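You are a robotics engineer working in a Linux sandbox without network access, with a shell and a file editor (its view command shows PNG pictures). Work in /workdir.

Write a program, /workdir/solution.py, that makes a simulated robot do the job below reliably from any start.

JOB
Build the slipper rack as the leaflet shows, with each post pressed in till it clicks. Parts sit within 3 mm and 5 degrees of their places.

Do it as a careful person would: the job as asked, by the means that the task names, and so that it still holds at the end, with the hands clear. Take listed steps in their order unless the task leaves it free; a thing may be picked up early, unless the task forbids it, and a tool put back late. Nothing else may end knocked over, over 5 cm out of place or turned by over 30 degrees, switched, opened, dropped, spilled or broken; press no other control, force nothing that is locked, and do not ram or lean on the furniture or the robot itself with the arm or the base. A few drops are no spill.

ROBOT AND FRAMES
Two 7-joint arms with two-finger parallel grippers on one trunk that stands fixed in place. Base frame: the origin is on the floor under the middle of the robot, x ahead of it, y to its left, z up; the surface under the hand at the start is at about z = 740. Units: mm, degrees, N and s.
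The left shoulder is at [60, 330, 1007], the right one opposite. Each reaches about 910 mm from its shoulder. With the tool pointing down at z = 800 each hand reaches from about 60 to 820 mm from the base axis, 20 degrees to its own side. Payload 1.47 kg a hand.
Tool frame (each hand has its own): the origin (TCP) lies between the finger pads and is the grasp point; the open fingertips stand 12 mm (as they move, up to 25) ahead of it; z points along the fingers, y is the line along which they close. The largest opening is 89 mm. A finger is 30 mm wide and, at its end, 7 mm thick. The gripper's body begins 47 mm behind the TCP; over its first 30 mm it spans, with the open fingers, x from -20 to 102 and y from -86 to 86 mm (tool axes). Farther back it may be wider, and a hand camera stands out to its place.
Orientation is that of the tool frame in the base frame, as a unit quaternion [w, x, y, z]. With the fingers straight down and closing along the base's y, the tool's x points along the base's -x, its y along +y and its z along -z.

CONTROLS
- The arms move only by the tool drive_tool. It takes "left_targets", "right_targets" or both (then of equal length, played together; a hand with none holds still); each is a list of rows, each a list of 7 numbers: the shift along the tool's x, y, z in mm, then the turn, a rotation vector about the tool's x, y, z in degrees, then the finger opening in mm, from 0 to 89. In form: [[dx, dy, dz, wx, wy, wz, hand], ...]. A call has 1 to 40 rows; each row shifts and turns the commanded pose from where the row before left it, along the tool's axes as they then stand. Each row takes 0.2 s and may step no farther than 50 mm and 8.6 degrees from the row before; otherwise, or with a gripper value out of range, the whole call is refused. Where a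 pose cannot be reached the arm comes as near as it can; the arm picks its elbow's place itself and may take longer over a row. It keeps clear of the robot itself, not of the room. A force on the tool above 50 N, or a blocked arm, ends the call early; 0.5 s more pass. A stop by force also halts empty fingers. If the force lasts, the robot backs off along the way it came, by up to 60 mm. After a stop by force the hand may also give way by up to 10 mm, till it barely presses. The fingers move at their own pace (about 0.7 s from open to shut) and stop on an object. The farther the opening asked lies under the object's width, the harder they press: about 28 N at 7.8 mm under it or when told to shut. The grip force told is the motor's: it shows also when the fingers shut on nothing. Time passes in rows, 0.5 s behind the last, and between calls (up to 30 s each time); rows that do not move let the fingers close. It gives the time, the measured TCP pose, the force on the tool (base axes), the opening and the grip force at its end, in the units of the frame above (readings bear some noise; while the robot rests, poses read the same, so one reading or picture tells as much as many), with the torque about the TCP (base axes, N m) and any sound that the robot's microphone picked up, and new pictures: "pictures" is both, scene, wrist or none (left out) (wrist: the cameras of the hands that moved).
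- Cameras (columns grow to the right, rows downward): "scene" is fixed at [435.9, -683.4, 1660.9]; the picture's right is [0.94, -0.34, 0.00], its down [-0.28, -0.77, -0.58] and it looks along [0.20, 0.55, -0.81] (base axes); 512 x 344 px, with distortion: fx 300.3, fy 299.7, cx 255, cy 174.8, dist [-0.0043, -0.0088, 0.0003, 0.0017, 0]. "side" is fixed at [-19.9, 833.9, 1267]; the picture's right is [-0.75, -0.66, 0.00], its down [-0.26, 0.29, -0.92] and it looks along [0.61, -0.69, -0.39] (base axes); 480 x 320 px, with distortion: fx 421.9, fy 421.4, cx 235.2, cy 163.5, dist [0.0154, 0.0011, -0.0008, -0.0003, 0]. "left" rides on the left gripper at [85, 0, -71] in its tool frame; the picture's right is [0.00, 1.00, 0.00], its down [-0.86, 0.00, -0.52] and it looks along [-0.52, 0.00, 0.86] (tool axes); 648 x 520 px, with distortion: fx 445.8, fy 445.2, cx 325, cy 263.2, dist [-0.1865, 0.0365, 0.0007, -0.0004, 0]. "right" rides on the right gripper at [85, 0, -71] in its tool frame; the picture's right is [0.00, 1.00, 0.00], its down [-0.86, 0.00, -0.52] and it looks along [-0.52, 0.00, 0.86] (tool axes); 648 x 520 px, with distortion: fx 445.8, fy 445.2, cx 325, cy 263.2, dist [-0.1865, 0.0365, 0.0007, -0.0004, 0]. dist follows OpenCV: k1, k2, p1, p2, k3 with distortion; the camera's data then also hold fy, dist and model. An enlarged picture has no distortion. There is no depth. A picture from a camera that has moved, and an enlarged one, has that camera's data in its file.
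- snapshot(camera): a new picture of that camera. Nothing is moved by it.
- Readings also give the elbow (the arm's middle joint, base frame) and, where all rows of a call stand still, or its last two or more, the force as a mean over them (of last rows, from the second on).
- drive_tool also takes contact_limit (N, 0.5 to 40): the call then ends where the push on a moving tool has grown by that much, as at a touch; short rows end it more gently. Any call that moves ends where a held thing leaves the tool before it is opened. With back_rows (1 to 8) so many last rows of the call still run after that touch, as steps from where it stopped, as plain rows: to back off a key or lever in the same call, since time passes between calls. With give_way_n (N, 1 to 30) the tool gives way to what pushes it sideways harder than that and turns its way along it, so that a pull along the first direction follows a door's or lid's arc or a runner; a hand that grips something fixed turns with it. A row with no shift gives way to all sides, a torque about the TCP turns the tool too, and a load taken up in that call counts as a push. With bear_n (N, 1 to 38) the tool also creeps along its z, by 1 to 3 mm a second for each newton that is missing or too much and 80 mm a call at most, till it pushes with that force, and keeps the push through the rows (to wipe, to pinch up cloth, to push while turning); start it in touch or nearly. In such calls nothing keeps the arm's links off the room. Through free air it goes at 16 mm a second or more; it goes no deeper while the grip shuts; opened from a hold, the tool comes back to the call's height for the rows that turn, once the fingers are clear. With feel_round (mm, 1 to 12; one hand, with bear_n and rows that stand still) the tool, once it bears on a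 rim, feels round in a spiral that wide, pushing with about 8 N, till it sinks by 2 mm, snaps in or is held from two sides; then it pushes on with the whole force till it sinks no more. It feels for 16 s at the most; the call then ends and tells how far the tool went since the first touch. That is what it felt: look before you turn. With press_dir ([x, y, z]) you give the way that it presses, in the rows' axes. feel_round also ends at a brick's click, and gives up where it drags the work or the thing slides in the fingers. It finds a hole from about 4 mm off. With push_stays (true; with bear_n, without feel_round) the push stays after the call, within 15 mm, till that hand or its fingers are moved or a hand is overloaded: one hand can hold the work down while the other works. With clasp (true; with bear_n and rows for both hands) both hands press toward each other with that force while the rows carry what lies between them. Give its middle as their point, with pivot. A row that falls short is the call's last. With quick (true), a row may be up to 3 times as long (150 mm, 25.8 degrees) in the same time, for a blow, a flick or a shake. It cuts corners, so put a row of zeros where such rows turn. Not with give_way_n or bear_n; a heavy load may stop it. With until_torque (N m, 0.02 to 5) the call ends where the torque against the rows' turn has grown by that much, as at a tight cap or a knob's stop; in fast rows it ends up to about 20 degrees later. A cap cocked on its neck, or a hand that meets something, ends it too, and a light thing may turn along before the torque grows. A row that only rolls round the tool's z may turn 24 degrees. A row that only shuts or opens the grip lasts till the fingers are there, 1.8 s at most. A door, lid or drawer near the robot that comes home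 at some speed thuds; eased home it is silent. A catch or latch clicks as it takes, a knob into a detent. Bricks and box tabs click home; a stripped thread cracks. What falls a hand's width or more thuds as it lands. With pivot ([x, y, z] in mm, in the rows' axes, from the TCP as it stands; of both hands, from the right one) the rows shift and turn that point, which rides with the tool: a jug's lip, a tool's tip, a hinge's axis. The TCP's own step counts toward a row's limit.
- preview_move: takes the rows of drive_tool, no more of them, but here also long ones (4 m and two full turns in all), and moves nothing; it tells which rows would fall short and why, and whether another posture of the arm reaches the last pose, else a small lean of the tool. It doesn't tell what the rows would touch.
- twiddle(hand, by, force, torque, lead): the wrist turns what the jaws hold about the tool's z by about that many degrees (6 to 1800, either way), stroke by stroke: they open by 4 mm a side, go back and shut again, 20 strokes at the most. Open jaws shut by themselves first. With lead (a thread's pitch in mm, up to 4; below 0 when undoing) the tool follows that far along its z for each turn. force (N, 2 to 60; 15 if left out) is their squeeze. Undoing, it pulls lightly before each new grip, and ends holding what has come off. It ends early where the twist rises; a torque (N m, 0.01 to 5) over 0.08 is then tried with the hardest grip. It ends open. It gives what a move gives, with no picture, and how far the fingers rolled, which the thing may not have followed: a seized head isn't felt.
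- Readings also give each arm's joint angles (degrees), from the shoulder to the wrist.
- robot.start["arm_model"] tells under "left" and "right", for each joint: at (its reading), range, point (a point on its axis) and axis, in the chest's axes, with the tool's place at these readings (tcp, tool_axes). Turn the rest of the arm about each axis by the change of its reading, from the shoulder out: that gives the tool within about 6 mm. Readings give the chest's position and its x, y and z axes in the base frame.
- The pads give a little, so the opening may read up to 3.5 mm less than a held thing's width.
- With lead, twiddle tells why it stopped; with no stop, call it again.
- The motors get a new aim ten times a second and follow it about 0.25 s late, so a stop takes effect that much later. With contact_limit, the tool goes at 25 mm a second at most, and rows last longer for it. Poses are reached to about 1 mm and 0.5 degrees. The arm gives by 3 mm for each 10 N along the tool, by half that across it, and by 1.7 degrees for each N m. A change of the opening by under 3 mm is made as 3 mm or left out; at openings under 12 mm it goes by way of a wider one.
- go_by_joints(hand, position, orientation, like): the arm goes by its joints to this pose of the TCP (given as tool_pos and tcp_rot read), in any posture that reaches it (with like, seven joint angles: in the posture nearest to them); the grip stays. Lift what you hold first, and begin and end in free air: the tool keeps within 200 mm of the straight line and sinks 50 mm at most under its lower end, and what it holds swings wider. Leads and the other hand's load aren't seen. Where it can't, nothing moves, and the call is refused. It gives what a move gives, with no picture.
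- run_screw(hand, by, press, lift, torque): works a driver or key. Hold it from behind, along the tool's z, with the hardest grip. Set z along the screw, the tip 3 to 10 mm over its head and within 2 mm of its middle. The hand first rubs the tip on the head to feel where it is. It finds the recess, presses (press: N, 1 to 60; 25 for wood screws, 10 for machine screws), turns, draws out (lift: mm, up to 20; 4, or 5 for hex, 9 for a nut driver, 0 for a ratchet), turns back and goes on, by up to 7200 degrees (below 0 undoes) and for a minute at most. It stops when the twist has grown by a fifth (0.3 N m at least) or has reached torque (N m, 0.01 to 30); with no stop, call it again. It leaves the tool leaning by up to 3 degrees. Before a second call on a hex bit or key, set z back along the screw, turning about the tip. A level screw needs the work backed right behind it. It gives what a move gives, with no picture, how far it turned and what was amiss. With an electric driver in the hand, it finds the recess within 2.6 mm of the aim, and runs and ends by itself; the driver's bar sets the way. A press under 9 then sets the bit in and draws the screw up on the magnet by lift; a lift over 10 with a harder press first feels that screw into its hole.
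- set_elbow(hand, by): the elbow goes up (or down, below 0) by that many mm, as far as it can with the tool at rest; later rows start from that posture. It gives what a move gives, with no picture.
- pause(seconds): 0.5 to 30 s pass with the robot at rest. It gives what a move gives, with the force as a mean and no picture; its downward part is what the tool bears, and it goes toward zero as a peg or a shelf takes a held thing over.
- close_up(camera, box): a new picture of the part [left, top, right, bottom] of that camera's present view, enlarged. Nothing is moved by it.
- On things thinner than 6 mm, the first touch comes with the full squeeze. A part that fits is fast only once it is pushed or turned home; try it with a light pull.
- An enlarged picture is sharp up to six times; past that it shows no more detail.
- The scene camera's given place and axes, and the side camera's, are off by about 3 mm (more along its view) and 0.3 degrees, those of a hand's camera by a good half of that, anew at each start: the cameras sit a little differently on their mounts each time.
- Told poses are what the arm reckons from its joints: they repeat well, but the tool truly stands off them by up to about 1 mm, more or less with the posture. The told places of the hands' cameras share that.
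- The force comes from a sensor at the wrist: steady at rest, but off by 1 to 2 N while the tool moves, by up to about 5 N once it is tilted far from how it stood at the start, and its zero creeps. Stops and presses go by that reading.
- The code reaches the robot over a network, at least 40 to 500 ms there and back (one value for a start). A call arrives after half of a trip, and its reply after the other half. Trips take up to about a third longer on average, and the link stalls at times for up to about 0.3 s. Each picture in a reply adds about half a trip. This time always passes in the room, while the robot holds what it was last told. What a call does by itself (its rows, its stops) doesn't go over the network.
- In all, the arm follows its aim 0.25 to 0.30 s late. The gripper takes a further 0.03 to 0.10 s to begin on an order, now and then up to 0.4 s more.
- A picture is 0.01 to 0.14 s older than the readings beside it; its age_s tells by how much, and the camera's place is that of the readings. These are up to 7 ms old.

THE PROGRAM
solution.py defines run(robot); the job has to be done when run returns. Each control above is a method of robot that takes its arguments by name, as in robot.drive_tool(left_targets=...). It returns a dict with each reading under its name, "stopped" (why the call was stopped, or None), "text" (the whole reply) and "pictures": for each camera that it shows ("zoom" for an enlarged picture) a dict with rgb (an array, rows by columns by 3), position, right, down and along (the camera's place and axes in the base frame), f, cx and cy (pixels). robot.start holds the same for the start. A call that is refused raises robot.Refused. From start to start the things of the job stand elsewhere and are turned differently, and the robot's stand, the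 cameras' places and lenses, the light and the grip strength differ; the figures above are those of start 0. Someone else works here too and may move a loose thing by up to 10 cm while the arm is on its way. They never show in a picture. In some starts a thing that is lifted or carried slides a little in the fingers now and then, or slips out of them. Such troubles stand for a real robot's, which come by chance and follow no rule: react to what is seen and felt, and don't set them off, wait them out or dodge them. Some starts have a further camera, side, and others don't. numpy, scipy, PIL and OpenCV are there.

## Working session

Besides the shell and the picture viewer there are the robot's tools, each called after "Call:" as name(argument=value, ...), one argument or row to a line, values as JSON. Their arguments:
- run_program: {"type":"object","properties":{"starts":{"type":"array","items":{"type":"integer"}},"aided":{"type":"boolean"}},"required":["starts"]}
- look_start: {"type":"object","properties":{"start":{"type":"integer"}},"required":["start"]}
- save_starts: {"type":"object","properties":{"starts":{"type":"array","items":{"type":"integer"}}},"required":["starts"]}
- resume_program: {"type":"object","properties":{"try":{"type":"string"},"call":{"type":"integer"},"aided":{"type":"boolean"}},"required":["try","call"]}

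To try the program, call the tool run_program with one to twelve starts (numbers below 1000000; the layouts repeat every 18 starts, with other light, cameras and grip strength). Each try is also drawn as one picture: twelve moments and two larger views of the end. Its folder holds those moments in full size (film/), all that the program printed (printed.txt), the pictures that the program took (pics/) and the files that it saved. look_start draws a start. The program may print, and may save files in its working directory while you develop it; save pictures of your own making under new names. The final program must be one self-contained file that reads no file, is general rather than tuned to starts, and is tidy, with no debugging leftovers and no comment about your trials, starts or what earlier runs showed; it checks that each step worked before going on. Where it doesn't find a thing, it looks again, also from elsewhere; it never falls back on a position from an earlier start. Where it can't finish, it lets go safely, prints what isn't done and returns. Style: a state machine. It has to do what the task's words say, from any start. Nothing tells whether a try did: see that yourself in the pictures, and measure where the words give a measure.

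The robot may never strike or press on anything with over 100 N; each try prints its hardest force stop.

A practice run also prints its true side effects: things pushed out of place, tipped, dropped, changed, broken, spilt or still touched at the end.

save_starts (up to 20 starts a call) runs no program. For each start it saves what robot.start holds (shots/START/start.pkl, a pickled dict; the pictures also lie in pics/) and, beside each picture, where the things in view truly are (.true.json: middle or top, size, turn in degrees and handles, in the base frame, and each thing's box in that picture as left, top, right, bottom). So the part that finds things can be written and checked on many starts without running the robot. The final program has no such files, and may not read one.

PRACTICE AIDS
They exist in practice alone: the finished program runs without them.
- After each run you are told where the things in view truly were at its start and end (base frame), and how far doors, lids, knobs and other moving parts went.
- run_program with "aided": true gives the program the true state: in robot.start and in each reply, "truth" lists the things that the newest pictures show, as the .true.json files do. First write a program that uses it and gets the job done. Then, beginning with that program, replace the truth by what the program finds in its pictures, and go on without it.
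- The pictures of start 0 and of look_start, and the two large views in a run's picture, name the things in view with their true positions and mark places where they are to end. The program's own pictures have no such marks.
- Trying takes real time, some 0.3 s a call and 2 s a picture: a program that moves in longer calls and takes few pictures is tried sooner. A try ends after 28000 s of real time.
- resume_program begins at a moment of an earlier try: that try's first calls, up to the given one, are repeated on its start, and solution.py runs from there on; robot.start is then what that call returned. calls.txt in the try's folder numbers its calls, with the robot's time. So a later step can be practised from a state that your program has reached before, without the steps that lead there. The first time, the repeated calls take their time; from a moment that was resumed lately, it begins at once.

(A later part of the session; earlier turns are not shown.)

View /workdir/v/a.png

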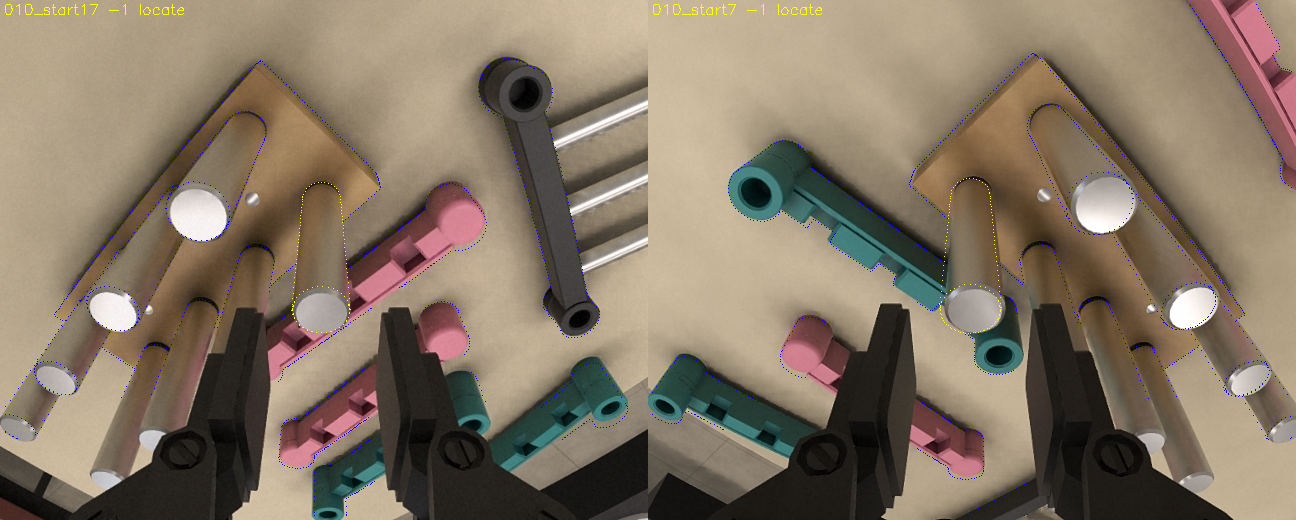

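```bash
cd /workdir && wc -l src/*.py && cat src/a_geometry.py src/b_parts.py
```

```text
  219 src/a_geometry.py
   95 src/b_parts.py
  246 src/c_vision.py
  141 src/d_finding.py
  214 src/e_arm.py
  161 src/f_planning.py
  326 src/g_builder.py
 1402 total
"""Builds the slipper rack in the leaflet's order.

The left hand sets posts and side pieces, the right hand lays rods. Parts are found by fitting
their outlines to the hand cameras' pictures; each joint is pressed until it clicks.
Units are mm, degrees and N, in the robot's base frame unless said otherwise.
"""
import functools
import itertools

import cv2
import numpy as np
from scipy.optimize import least_squares
from scipy.spatial.transform import Rotation

# ---------------------------------------------------------------------------------------------
# Geometry
# ---------------------------------------------------------------------------------------------

X, Y, Z = np.eye(3)


def turn(vector):
    return Rotation.from_rotvec(vector, degrees=True).as_matrix()


def turn_vector(matrix):
    return Rotation.from_matrix(matrix).as_rotvec(degrees=True)


def wrap(angle, period=360):
    return (angle + period / 2) % period - period / 2


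def direction(angle):
    angle = np.radians(angle)
    return np.stack([np.cos(angle), np.sin(angle), 0 * angle], -1)


def bearing(vector):
    return np.degrees(np.arctan2(vector[1], vector[0]))


def length(vector):
    return np.linalg.norm(vector, axis=-1)


def unit(vector):
    return vector / np.maximum(length(vector), 1e-9)[..., None]


def angle_between(a, b):
    return np.degrees(np.arctan2(length(np.cross(a, b)), np.dot(a, b)))


def turn_onto(a, b):
    """The smallest turn that lays direction a onto direction b, as a rotation vector."""
    return unit(np.cross(a, b)) * angle_between(a, b)


class Pose:
    """A rigid transform; `pose @ other` chains poses or maps points."""

    def __init__(self, p=(0, 0, 0), R=np.eye(3)):
        self.p, self.R = np.array(p, float), R

    def __matmul__(self, other):
        if isinstance(other, Pose):
            return Pose(self.R @ other.p + self.p, self.R @ other.R)
        return np.asarray(other, float) @ self.R.T + self.p

    def inverse(self):
        return Pose(-self.R.T @ self.p, self.R.T)

    def shifted(self, shift):
        return Pose(self.p + shift, self.R)

    def changed(self, change):
        """Shifted by change[:3] and turned about its origin by change[3:], in the outer axes."""
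        return Pose(self.p + change[:3], turn(change[3:]) @ self.R)

    @property
    def yaw(self):
        return bearing(self.R[:, 0])


def level(p, yaw=0.0):
    return Pose(p, turn(yaw * Z))


def spread(low, high, spacing):
    """Points at the middles of equal stretches of about this spacing."""
    count = max(1, int(round((high - low) / spacing)))
    return low + (np.arange(count) + 0.5) * (high - low) / count


def span(half, spacing):
    return np.linspace(-half, half, int(np.ceil(2 * half / spacing)) + 1)


def grid(*axes):
    return np.stack(np.meshgrid(*axes, indexing="ij"), -1).reshape(-1, len(axes))


def slab(origin, rays, half):
    with np.errstate(divide="ignore", invalid="ignore"):
        a, b = (-half - origin) / rays, (half - origin) / rays
    return np.fmin(a, b), np.fmax(a, b)


class Box:
    def __init__(self, xs, ys, zs, colour=None):
        bounds = np.array([xs, ys, zs], float)
        self.pose, self.half = Pose(bounds.mean(1)), np.ptp(bounds, axis=1) / 2
        self.colour = colour

    def distance(self, points):
        over = np.abs(points - self.pose.p) - self.half
        return length(np.maximum(over, 0)) + np.minimum(over.max(-1), 0)

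    def entry(self, eye, rays):
        """How far each ray goes before it enters the solid; infinite where it misses."""
        near, far = slab(eye - self.pose.p, rays, self.half)
        near, far = near.max(1), far.min(1)
        return np.where((near < far) & (far > 0), near, np.inf)

    def edges(self, eye, spacing):
        """Points on the edges, with the edges' directions."""
        points, tangents = [], []
        for axis, half in enumerate(self.half):
            axes = [[-h, h] for h in self.half]
            axes[axis] = spread(-half, half, spacing)
            points.append(grid(*axes))
            tangents.append(np.tile(np.eye(3)[axis], (len(points[-1]), 1)))
        return self.pose @ np.vstack(points), np.vstack(tangents)

    def skin(self, spacing):
        points = grid(*(span(h, spacing) for h in self.half))
        return self.pose @ points[(np.abs(points) > self.half - 1e-6).any(1)]


class Cylinder:
    def __init__(self, start, end, radius, colour=None):
        start, end = np.array(start, float), np.array(end, float)
        self.pose = Pose((start + end) / 2, turn(turn_onto(Z, end - start)))
        self.half, self.radius, self.colour = length(end - start) / 2, radius, colour

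    def distance(self, points):
        local = (points - self.pose.p) @ self.pose.R
        side, end = length(local[..., :2]) - self.radius, np.abs(local[..., 2]) - self.half
        return np.hypot(np.maximum(side, 0), np.maximum(end, 0)) + np.minimum(np.maximum(side, end), 0)

    def entry(self, eye, rays):
        """How far each ray goes before it enters the solid; infinite where it misses."""
        eye, rays = (eye - self.pose.p) @ self.pose.R, rays @ self.pose.R
        a, b = (rays[:, :2] ** 2).sum(1) + 1e-12, rays[:, :2] @ eye[:2]
        square = b * b - a * (eye[:2] @ eye[:2] - self.radius ** 2)
        root = np.sqrt(np.maximum(square, 0))
        near, far = slab(eye[2], rays[:, 2], self.half)
        near, far = np.maximum(near, (-b - root) / a), np.minimum(far, (-b + root) / a)
        return np.where((near < far) & (far > 0), near, np.inf)

    def edges(self, eye, spacing):
        """Points on the rims and on the flanks as seen from the eye, with their directions."""
        eye = (eye - self.pose.p) @ self.pose.R
        angles = spread(0, 2 * np.pi, spacing / self.radius)
        graze = np.arccos(min(1.0, self.radius / max(length(eye[:2]), 1e-6)))
        rims = grid(angles, [-self.half, self.half])
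        flanks = grid(np.arctan2(eye[1], eye[0]) + np.array([-graze, graze]),
                      spread(-self.half, self.half, 2 * spacing))
        round_rims = np.c_[-np.sin(rims[:, 0]), np.cos(rims[:, 0]), np.zeros(len(rims))]
        tangents = np.vstack([round_rims, np.tile(Z, (len(flanks), 1))])
        return self.at(np.vstack([rims, flanks])), tangents @ self.pose.R.T

    def skin(self, spacing):
        return self.at(grid(np.radians(np.arange(0, 360, 45)), span(self.half, spacing)))

    def at(self, angle_and_height):
        angle, height = angle_and_height.T
        return self.pose @ np.c_[self.radius * np.cos(angle), self.radius * np.sin(angle), height]


class Shape:
    """A union of solids, in its own frame."""

    def __init__(self, name, solids):
        self.name, self.solids = name, solids
        self.colours = {solid.colour for solid in solids}
        self.skin = np.vstack([solid.skin(9.0) for solid in solids])

    def distance(self, points):
        return np.min([solid.distance(points) for solid in self.solids], axis=0)

    def entry(self, eye, rays):
        return np.min([solid.entry(eye, rays) for solid in self.solids], axis=0)


class Body:
    """A shape at a pose."""

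    def __init__(self, shape, pose):
        self.shape, self.pose = shape, pose

    def skin(self):
        return self.pose @ self.shape.skin

    def distance(self, points):
        return self.shape.distance(self.pose.inverse() @ points)

    def moved(self, motion):
        return Body(self.shape, motion @ self.pose)

    def entry(self, eye, rays):
        return self.shape.entry(self.pose.inverse() @ eye, rays @ self.pose.R)


def skins(bodies):
    return np.vstack([np.zeros((0, 3)), *(body.skin() for body in bodies)])


# ---------------------------------------------------------------------------------------------
# The parts. A part's z points up as it stands in the rack, and its x runs along its length.
# ---------------------------------------------------------------------------------------------

TABLE_Z = 740.0
HALF_LENGTH, HALF_WIDTH = 150.0, 75.0       # from the rack's middle to its posts
BOSS_RADIUS = 13.5
BASE_HEIGHT, BASE_ROD_HEIGHT = 26.0, 15.0
POST_LENGTH, PEG_LENGTH = 112.0, 17.0
TEAL_HEIGHT, BAR_HEIGHT = 42.0, 28.0
POST_IN_SIDE = 20.0                         # how deep a post's top sits in a side piece
ROD_HALF, ROD_RADIUS = 154.0, 6.5
ROD_IN_SIDE = 23.5                          # height of a rod's axis over a side piece's underside
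NOTCHES = (-40.0, 0.0, 40.0)
SIGNS = (-1, 1)


def upright(x, y, low, high, radius, colour):
    return Cylinder((x, y, low), (x, y, high), radius, colour)


def side_piece(colour, height):
    """Its origin is under its middle, and its notches open towards +y."""
    blocks = [(-64, -46.8), (-33.2, -6.8), (6.8, 33.2), (46.8, 64)]
    return Shape(colour, [upright(s * HALF_WIDTH, 0, 0, height, BOSS_RADIUS, colour) for s in SIGNS]
                 + [Box((-64, 64), (-8, -4.3), (2, BAR_HEIGHT), colour),
                    Box((-64, 64), (-8, 8), (2, ROD_IN_SIDE - ROD_RADIUS), colour)]
                 + [Box(xs, (-8, 8), (2, BAR_HEIGHT), colour) for xs in blocks])


CORNERS = [(sx * HALF_LENGTH, sy * HALF_WIDTH) for sx in SIGNS for sy in SIGNS]
BASE = Shape("base", [upright(x, y, 0, BASE_HEIGHT, BOSS_RADIUS, "black") for x, y in CORNERS]
             + [upright(x, y, 0, 8, 14.5, "black") for x, y in CORNERS]
             + [Box((s * HALF_LENGTH - 8, s * HALF_LENGTH + 8), (-64, 64), (6, 24), "black") for s in SIGNS]
             + [Cylinder((-142, y, BASE_ROD_HEIGHT), (142, y, BASE_ROD_HEIGHT), ROD_RADIUS, None) for y in NOTCHES])
POST = Shape("post", [upright(0, 0, 0, PEG_LENGTH, 7.0, "black"),
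                      upright(0, 0, PEG_LENGTH, PEG_LENGTH + 4, 9.5, "black"),
                      upright(0, 0, PEG_LENGTH + 4, POST_LENGTH - 0.5, 9.5, "steel"),
                      upright(0, 0, POST_LENGTH - 0.5, POST_LENGTH, 9.2, "cap")])
ROD = Shape("rod", [Cylinder((-ROD_HALF, 0, 0), (ROD_HALF, 0, 0), ROD_RADIUS, "steel")])
TEAL, PINK = side_piece("teal", TEAL_HEIGHT), side_piece("pink", BAR_HEIGHT)
SIDE_PIECES = (TEAL, PINK)

HOLDER = Shape("holder", [Box((-100, 100), (-42, 42), (0, 22), "wood")])
HOLDER_SLOTS = [(x, y, 3.0) for x in (-75, -25, 25, 75) for y in (-25, 25)]
CRADLE = Shape("cradle", [Box((s * 104 - 10, s * 104 + 10), (-125, 125), (0, 15)) for s in SIGNS])
CRADLE_SLOTS = [(0.0, y, 22.0) for y in (-100, -60, -20, 20, 60, 100)]
ROD_ROW = Shape("rods", [Cylinder((-ROD_HALF, y, z), (ROD_HALF, y, z), ROD_RADIUS, "steel")
                         for _, y, z in CRADLE_SLOTS])

# For each part: the point that the fingers close on, how far before it the TCP stands, and its width there.
GRIPS = {BASE: ((0, 0, BASE_ROD_HEIGHT), 13, 13), POST: ((0, 0, POST_LENGTH - 22), 9, 19), ROD: ((0, 0, 0), 8, 13),
         TEAL: ((0, 0, 16), 12, 16), PINK: ((0, 0, 16), 12, 16)}
TOPS = {POST: POST_LENGTH, ROD: ROD_RADIUS, TEAL: BAR_HEIGHT, PINK: BAR_HEIGHT}
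DEPTHS = {POST: PEG_LENGTH, ROD: BAR_HEIGHT - ROD_IN_SIDE + ROD_RADIUS, TEAL: POST_IN_SIDE, PINK: POST_IN_SIDE}


def tier(socket_top, side):
    """Three of the leaflet's steps: posts, side pieces and rods, each with its place in the base's frame."""
    foot = socket_top - PEG_LENGTH
    deck = foot + POST_LENGTH - POST_IN_SIDE
    return [[Body(POST, Pose((x, y, foot))) for x, y in CORNERS],
            [Body(side, level((s * HALF_LENGTH, 0, deck), s * 90)) for s in SIGNS],
            [Body(ROD, Pose((0, y, deck + ROD_IN_SIDE))) for y in NOTCHES]]


LOWER_TIER = tier(BASE_HEIGHT, TEAL)
STEPS = LOWER_TIER + tier(LOWER_TIER[1][0].pose.p[2] + TEAL_HEIGHT, PINK)
PLACES = [place for step in STEPS for place in step]


def fingertip_reach(opening):
    """How far the fingertips stand ahead of the TCP."""
    return np.sqrt(55.0 ** 2 - (opening / 2 - 8.2) ** 2) - 29.6


def fingers(opening):
    tip, solids = fingertip_reach(opening), []
    for side in SIGNS:
        for out, zs in (((0, 7), (-17, 0)), ((0, 15), (-40, -17)), ((0, 27), (-52, -40)),
                        ((0, 42), (-62, -52)), ((0, 52), (-95, -62))):
            solids.append(Box((-16, 16), side * (opening / 2 + np.array(out)), tip + np.array(zs)))
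    return solids


@functools.lru_cache(maxsize=None)
def hand_shape(opening):
    return Shape("hand", fingers(opening) + [
        Box((-32, 32), (-53, 53), (-150, -44)),         # body
        Box((-61, -30), (-20, 20), (-115, -76)),        # box on the body's back
        Box((73, 109), (-18, 18), (-97, -58)),          # camera
        Box((30, 85), (-6, 6), (-125, -85)),            # camera's strut
        Cylinder((0, 0, -295), (0, 0, -150), 46)])      # wrist
```

```bash
cd /workdir && cat src/c_vision.py src/d_finding.py
```

```text
# ---------------------------------------------------------------------------------------------
# Seeing
# ---------------------------------------------------------------------------------------------

CAMERA_MOUNT = Pose((85, 0, -71), turn(31.16 * -Y) @ turn(90 * Z))
CAMERA_SLANT = 31.0

# For each colour: weights for red, green and blue, the table being (1, 1, 1), and the weighted
# sum above which a pixel has the colour.
COLOURS = {"black": ((-0.33, -0.34, -0.33), -0.48),
           "teal": ((-1.0, 0.5, 0.5), 0.16),
           "pink": ((0.5, -1.0, 0.5), 0.14),
           "wood": ((1.0, 0.0, -1.0), 0.16),
           "steel": ((-0.5, -0.5, 1.0), 0.07),
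           "cap": ((-0.3, -0.5, 1.0), 0.26)}


def colour_excess(image, colour):
    """How much each pixel has of a colour; above 0 where it has that colour."""
    weights, threshold = COLOURS[colour]
    return image @ np.float32(weights) - np.float32(threshold)


def table_colour(rgb):
    """The commonest colour among the picture's light, yellowish pixels."""
    pixels = cv2.blur(rgb.astype(np.float32), (5, 5))[::4, ::4].reshape(-1, 3) + 1
    light = pixels.mean(1)
    tint = np.log(pixels[:, [0, 2]] / pixels[:, 1:2])
    beige = (light > 0.7 * np.percentile(light, 90)) & (np.abs(tint[:, 0] - 0.05) < 0.15) & (tint[:, 1] < -0.04)
    if beige.sum() < 50:
        return np.median(pixels, axis=0)
    pixels, tint = pixels[beige], tint[beige]
    return np.median(pixels[length(tint - np.median(tint, axis=0)) < 0.06], axis=0)


def sample(image, pixels):
    pixels = pixels.astype(np.float32)
    flat = pixels.reshape(-1, 2)
    width = 1024
    padded = np.zeros((-(-len(flat) // width) * width, 2), np.float32)
    padded[:len(flat)] = flat
    values = cv2.remap(image, padded.reshape(-1, width, 2), None, cv2.INTER_LINEAR, borderMode=cv2.BORDER_REPLICATE)
    return values.reshape(len(padded), -1)[:len(flat)].reshape(pixels.shape[:-1] + image.shape[2:])


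class Calibration:
    """How a hand's camera sits off its told place, and how the hand is tilted against its told pose."""

    def __init__(self, change=np.zeros(8)):
        self.mount = CAMERA_MOUNT @ Pose().changed(change[:6])
        self.tilt = turn(np.r_[change[6:8], 0])

    def true(self, told):
        return Pose(told.p, self.tilt @ told.R)

    def told(self, true):
        return Pose(true.p, self.tilt.T @ true.R)


class View:
    """A hand camera's picture, with the hand's pose and what the fingers hide of it."""

    def __init__(self, picture, calibration, opening):
        axes = np.array([picture[key] for key in ("right", "down", "along")], float).T
        self.told = Pose(picture["position"], Rotation.from_matrix(axes).as_matrix()) @ CAMERA_MOUNT.inverse()
        self.calibrate(calibration)
        self.focal = np.array([picture["f"], picture.get("fy", picture["f"])])
        self.centre = np.array([picture["cx"], picture["cy"]])
        self.distortion = np.array(picture.get("dist", np.zeros(5)), float)
        self.rgb = picture["rgb"]
        self.size = np.array(self.rgb.shape[1::-1])
        self.image = self.rgb.astype(np.float32) / table_colour(self.rgb).astype(np.float32)
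        self.hidden = self.hidden_by_fingers(opening)
        self.channels = {}

    def calibrate(self, calibration):
        self.tool = calibration.true(self.told)
        self.camera = self.tool @ calibration.mount

    def project(self, points, camera=None):
        local = (camera or self.camera).inverse() @ points
        x, y = np.clip(np.moveaxis(local[..., :2] / np.maximum(local[..., 2:], 1e-3), -1, 0), -1.6, 1.6)
        k1, k2, p1, p2, k3 = self.distortion
        r2 = x * x + y * y
        gain = 1 + r2 * (k1 + r2 * (k2 + r2 * k3))
        bent = np.stack([x * gain + 2 * p1 * x * y + p2 * (r2 + 2 * x * x),
                         y * gain + p1 * (r2 + 2 * y * y) + 2 * p2 * x * y], -1)
        return bent * self.focal + self.centre

    def rays(self, pixels):
        matrix = np.array([[self.focal[0], 0, self.centre[0]], [0, self.focal[1], self.centre[1]], [0, 0, 1]])
        flat = cv2.undistortPointsIter(np.array(pixels, float).reshape(-1, 1, 2), matrix, self.distortion,
                                       None, None, (cv2.TERM_CRITERIA_COUNT, 12, 0)).reshape(-1, 2)
        return unit(np.c_[flat, np.ones(len(flat))]) @ self.camera.R.T

    def hidden_by_fingers(self, opening):
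        mask = np.zeros(self.rgb.shape[:2], np.uint8)
        for solid in fingers(opening):
            corners = solid.pose @ grid(*([-h - 1.5, h + 1.5] for h in solid.half))
            cv2.fillConvexPoly(mask, cv2.convexHull(self.project(self.tool @ corners).astype(np.int32)), 1)
        return mask.astype(np.float32)

    def shows(self, pixels, margin=3):
        inside = ((pixels >= margin) & (pixels < self.size - 1 - margin)).all(-1)
        return inside & (sample(self.hidden, pixels) < 0.01)

    def unblocked(self, points, blockers):
        """Which points no body stands in front of."""
        rays, free = unit(points - self.camera.p), np.ones(len(points), bool)
        for body in blockers:
            free &= body.entry(self.camera.p, rays) > length(points - self.camera.p) - 2.0
        return free

    def channel(self, colour):
        if colour not in self.channels:
            self.channels[colour] = colour_excess(self.image, colour)
        return self.channels[colour]

    def outline(self, body, colour, blockers):
        """Visible points on the outline of a body's solids of one colour, with outward normals in the picture."""
        solids = [solid for solid in body.shape.solids if solid.colour == colour]
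        eye = body.pose.inverse() @ self.camera.p
        spacing = np.clip(3.0 * length(eye) / self.focal[0], 0.8, 3.0)
        points, tangents = (np.vstack(part) for part in zip(*(solid.edges(eye, spacing) for solid in solids)))
        pixels = self.project(body.pose @ points)
        along = self.project(body.pose @ (points + 0.05 * tangents)) - pixels
        keep = self.shows(pixels) & (length(along) > 1e-4)
        points, pixels, normals = points[keep], pixels[keep], unit(along[keep])[:, ::-1] * (1, -1)
        if not len(points):
            return points, pixels, normals

        def covered(offset):
            rays = self.rays(pixels + offset * normals) @ body.pose.R
            return np.isfinite(np.min([solid.entry(eye, rays) for solid in solids], axis=0))

        ahead, behind = covered(0.3), covered(-0.3)
        normals = normals * np.where(ahead, -1, 1)[:, None]
        keep = (ahead != behind) & ~covered(3.0) & self.shows(pixels + 4 * normals, 0)
        points, pixels, normals = points[keep], pixels[keep], normals[keep]
        keep = self.unblocked(body.pose @ points, [body, *blockers])
        return points[keep], pixels[keep], normals[keep]

    def nearest_edges(self, colour, pixels, normals, reach):
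        """How far along each normal the colour ends, and whether it clearly does so."""
        steps = np.arange(-reach - 2, reach + 2.01, 0.5)
        path = pixels[:, None] + steps[:, None] * normals[:, None]
        profile = cv2.GaussianBlur(sample(self.channel(colour), path), (5, 1), 1.0)
        inner, outer = profile[:, :-8], profile[:, 8:]
        drop = profile[:, 2:-6] - profile[:, 6:-2]
        fitting = (inner > -0.02) & (outer < 0.6 * inner + 0.02) & self.shows(path[:, 8:], 0)
        best = np.argmax(drop * fitting * (1 - 0.4 * (steps[4:-4] / reach) ** 2), axis=1)
        best = np.clip(best, 1, drop.shape[1] - 2)
        rows = np.arange(len(best))
        before, peak, after = (drop[rows, best + k] for k in (-1, 0, 1))
        fraction = np.clip(0.5 * (before - after) / np.minimum(before - 2 * peak + after, -1e-6), -1, 1)
        return steps[4:-4][best] + 0.5 * fraction, fitting[rows, best] & (peak > 0.035)


class Edges:
    """A body's outline in one view, matched to the picture's edges."""

    def __init__(self, view, body, colour, blockers, reach):
        self.view = view
        points, pixels, normals = view.outline(body, colour, blockers)
        self.expected = len(points)
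        offsets, found = np.zeros(0), np.zeros(0, bool)
        if self.expected:
            offsets, found = view.nearest_edges(colour, pixels, normals, reach)
        self.points, self.normals = body.pose @ points[found], normals[found]
        self.pixels = pixels[found] + offsets[found, None] * self.normals

    def misses(self, motion, camera=None):
        """How far the edges lie outside the outline once the body has moved so, in pixels."""
        return ((self.pixels - self.view.project(motion @ self.points, camera)) * self.normals).sum(1)


def solve(misses, spreads, first):
    """The change that makes the misses least, given how far each of its numbers may be off (0: not at all)."""
    spreads = np.array(spreads, float)
    free = spreads > 0

    def expand(scaled):
        change = np.zeros(len(spreads))
        change[free] = scaled * spreads[free]
        return change

    def cost(scaled):
        miss = misses(expand(scaled))
        return np.r_[np.sign(miss) * np.sqrt(np.log1p((miss / cost.scale) ** 2)), scaled]

    scaled = first[free] / spreads[free]
    for cost.scale in (3.0, 0.7):
        scaled = least_squares(cost, scaled, method="lm", max_nfev=40 * len(scaled)).x
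    return expand(scaled)


class Fit:
    """The pose at which a rigid group of bodies matches the views best.

    The bodies stand where they are thought to be, and so does `frame`, which rides with them. `spreads` tells
    how far they may be shifted and turned from there, along and about the frame's axes.
    """

    def __init__(self, views, bodies, colours, frame, spreads, blockers=(), reach=10):
        def motion(change):
            return frame @ Pose().changed(change[:6]) @ frame.inverse()

        def misses(change):
            further = motion(change) @ self.motion.inverse()
            return np.concatenate([edge.misses(further) for edge in self.edges]) - change[6]

        self.motion, self.change = Pose(), np.zeros(7)
        for search in (reach, reach / 2 + 1, 4, 3):
            moved = [body.moved(self.motion) for body in bodies]
            self.edges = [Edges(view, body, colour, [*moved, *blockers], search)
                          for view in views for body in moved for colour in colours if colour in body.shape.colours]
            self.change = solve(misses, [*spreads, 0.2], self.change)
            self.matched = int((np.abs(misses(self.change)) < 1.2).sum())
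            self.motion = motion(self.change)
        self.pose = self.motion @ frame
        self.share = self.matched / max(1, sum(edge.expected for edge in self.edges))

    def good(self, share=0.6, matched=40):
        return self.share >= share and self.matched >= matched


def calibrate(views, base):
    """A hand's calibration from several views of the base, and the share of the edges that it explains."""
    def base_at(change):
        return base.changed(np.r_[change[8:10], 0, 0, 0, change[10]])

    def misses(change):
        trial, motion = Calibration(change), base_at(change) @ pose.inverse()
        return np.concatenate([edge.misses(motion, trial.true(edge.view.told) @ trial.mount)
                               for edge in edges]) - change[11]

    change = np.zeros(12)
    for search in (14, 8, 6, 4, 3):
        pose = base_at(change)
        for view in views:
            view.calibrate(Calibration(change))
        edges = [Edges(view, Body(BASE, pose), "black", (), search) for view in views]
        change = solve(misses, [1, 1, 1, 0.1, 0.1, 0.1, 0.2, 0.2, 5, 5, 2, 0.2], change)
    return Calibration(change), (np.abs(misses(change)) < 1.5).sum() / max(1, sum(edge.expected for edge in edges))


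# ---------------------------------------------------------------------------------------------
# Finding things on the table
# ---------------------------------------------------------------------------------------------

CELL = 2.0
MAP_X, MAP_Y = np.arange(260, 1100, CELL), np.arange(-720, 880, CELL)
MAP_CORNER = np.array([MAP_X[0], MAP_Y[0]])
FLAT = (6, 6, 0, 0, 0, 3)       # spreads for a thing that rests on the table


def disc(radius):
    size = 2 * int(radius / CELL) + 1
    return cv2.getStructuringElement(cv2.MORPH_ELLIPSE, (size, size))


def opened(mask, radius):
    return cv2.morphologyEx(mask.astype(np.uint8), cv2.MORPH_OPEN, disc(radius)) > 0


def largest_patch(mask):
    count, labels, stats, _ = cv2.connectedComponentsWithStats(mask.astype(np.uint8))
    if count < 2:
        return np.zeros(mask.shape, bool)
    return labels == 1 + np.argmax(stats[1:, cv2.CC_STAT_AREA])


def cells_of(points):
    return (points[..., 1::-1] - MAP_CORNER[::-1]) / CELL


def footprint(bodies, margin):
    mask = np.zeros((len(MAP_X), len(MAP_Y)), np.uint8)
    for body in bodies:
        cv2.fillConvexPoly(mask, cv2.convexHull(cells_of(body.skin()).round().astype(np.int32)), 1)
    return cv2.dilate(mask, disc(margin)) > 0


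def room_in(mask):
    """For each cell, how far the mask reaches around it."""
    return cv2.distanceTransform(mask.astype(np.uint8), cv2.DIST_L2, 5) * CELL


class TopView:
    """Views laid onto a level plane at some height over the table, as if seen from straight above."""

    def __init__(self, views, height):
        points = grid(MAP_X, MAP_Y, [TABLE_Z + height])
        total, weights = np.zeros((len(points), 3), np.float32), np.zeros(len(points), np.float32)
        for view in views:
            pixels = view.project(points)
            steepness = unit(view.camera.p - points)[:, 2]
            weight = (view.shows(pixels) * steepness ** 30).astype(np.float32)
            total += sample(view.image, pixels) * weight[:, None]
            weights += weight
        size = (len(MAP_X), len(MAP_Y))
        self.seen = (weights > 1e-12).reshape(size)
        self.image = (total / np.maximum(weights, 1e-12)[:, None]).reshape(*size, 3)

    def bare(self):
        """Where the table top itself shows."""
        image = np.log(cv2.blur(self.image, (3, 3)) + 1e-3)
        tint = length(image[..., [0, 2]] - image[..., 1:2])
        even = cv2.morphologyEx(image[..., 1], cv2.MORPH_GRADIENT, disc(4)) < 0.12
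        return largest_patch(opened((tint < 0.09) & (image[..., 1] > -0.4) & even, 6))

    def table(self):
        """The table top, with what stands on it."""
        bare, hull = self.bare().astype(np.uint8), np.zeros(self.seen.shape, np.uint8)
        if bare.any():
            cv2.fillConvexPoly(hull, cv2.convexHull(cv2.findNonZero(bare)), 1)
        return cv2.dilate(hull, disc(6)) > 0

    def matches(self, body, colour, within, count, least):
        """Turned and shifted copies of a body at the origin that cover its colour best, the best first."""
        solids = [solid for solid in body.shape.solids if solid.colour == colour]
        skin = body.pose @ np.vstack([solid.skin(9.0) for solid in solids])
        half = int(length(skin[:, :2]).max() / CELL) + 8
        steps = np.arange(-half, half + 1) * CELL
        points = body.pose.inverse() @ grid(steps, steps, [skin[:, 2].mean()])
        distance = np.min([solid.distance(points) for solid in solids], axis=0).reshape(len(steps), -1)
        inside, ring = distance < 0, (distance > 5) & (distance < 13)
        template = (inside / inside.sum() - ring / ring.sum()).astype(np.float32)
        mask = ((colour_excess(self.image, colour) > 0) & self.seen & within).astype(np.float32)
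        yaws = np.arange(0, 180, 3.0)
        scores = np.array([cv2.filter2D(mask, -1, cv2.warpAffine(
            template, cv2.getRotationMatrix2D((half, half), yaw, 1), template.shape), borderType=cv2.BORDER_CONSTANT)
            for yaw in yaws])
        best, found = scores.max(0), []
        while len(found) < count and best.max() > least:
            row, column = np.unravel_index(best.argmax(), best.shape)
            place = level((MAP_X[row], MAP_Y[column], 0), yaws[scores[:, row, column].argmax()])
            found.append(body.moved(place))
            best[footprint(found[-1:], 14)] = 0
        return found


def notch_contrast(views, pose):
    """Above 0 where a side piece's notches open towards its +y, below 0 where they open the other way."""
    contrast = 0.0
    for view, side, notch in itertools.product(views, SIGNS, NOTCHES):
        row = grid(notch + np.array([-12, -3, 0, 3, 12]), [side * 6.2], [BAR_HEIGHT])
        pixels = view.project(pose @ row)
        if view.shows(pixels).all():
            colours = np.log(sample(view.image, pixels) + 0.05)
            step = length(colours[1:4] - (colours[0] + colours[4]) / 2).mean()
            contrast += side * min(step, 0.5) / length(pose.p - view.camera.p) ** 2
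    return contrast


def facing_right_way(views, pose):
    return pose if notch_contrast(views, pose) > 0 else pose @ level((0, 0, 0), 180)


def best_views(views, point):
    """The view that looks most steeply onto a point, as a list."""
    showing = [view for view in views if view.shows(view.project(point + grid([-40, 40], [-40, 40], [0]))).all()]
    return sorted(showing or views, key=lambda view: -unit(view.camera.p - point)[2])[:1]


def find(views, top, shape, colour, within, count, least):
    """Up to so many bodies of a shape that stand on the table."""
    found = top.matches(Body(shape, level((0, 0, TABLE_Z))), colour, within, count, least)
    for body in found:
        near = best_views(views, body.pose.p)
        body.pose = Fit(near, [body], [colour], body.pose, FLAT, reach=8).pose
        if shape in SIDE_PIECES:
            body.pose = facing_right_way(near, body.pose)
    return found


def find_leaflet(top, table, known):
    """A box around the large thing on the table that is no part of the kit."""
    strange = table & top.seen & ~top.bare() & ~footprint(known, 45)
    patch = largest_patch(opened(strange, 18))
    if patch.sum() * CELL ** 2 < 3000:
        return []
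    middle, size, angle = cv2.minAreaRect(np.float32(np.argwhere(patch) * CELL + MAP_CORNER))
    box = Box((-size[0] / 2, size[0] / 2), (-size[1] / 2, size[1] / 2), (0, 270))
    return [Body(Shape("leaflet", [box]), level((*middle, TABLE_Z), angle))]
```

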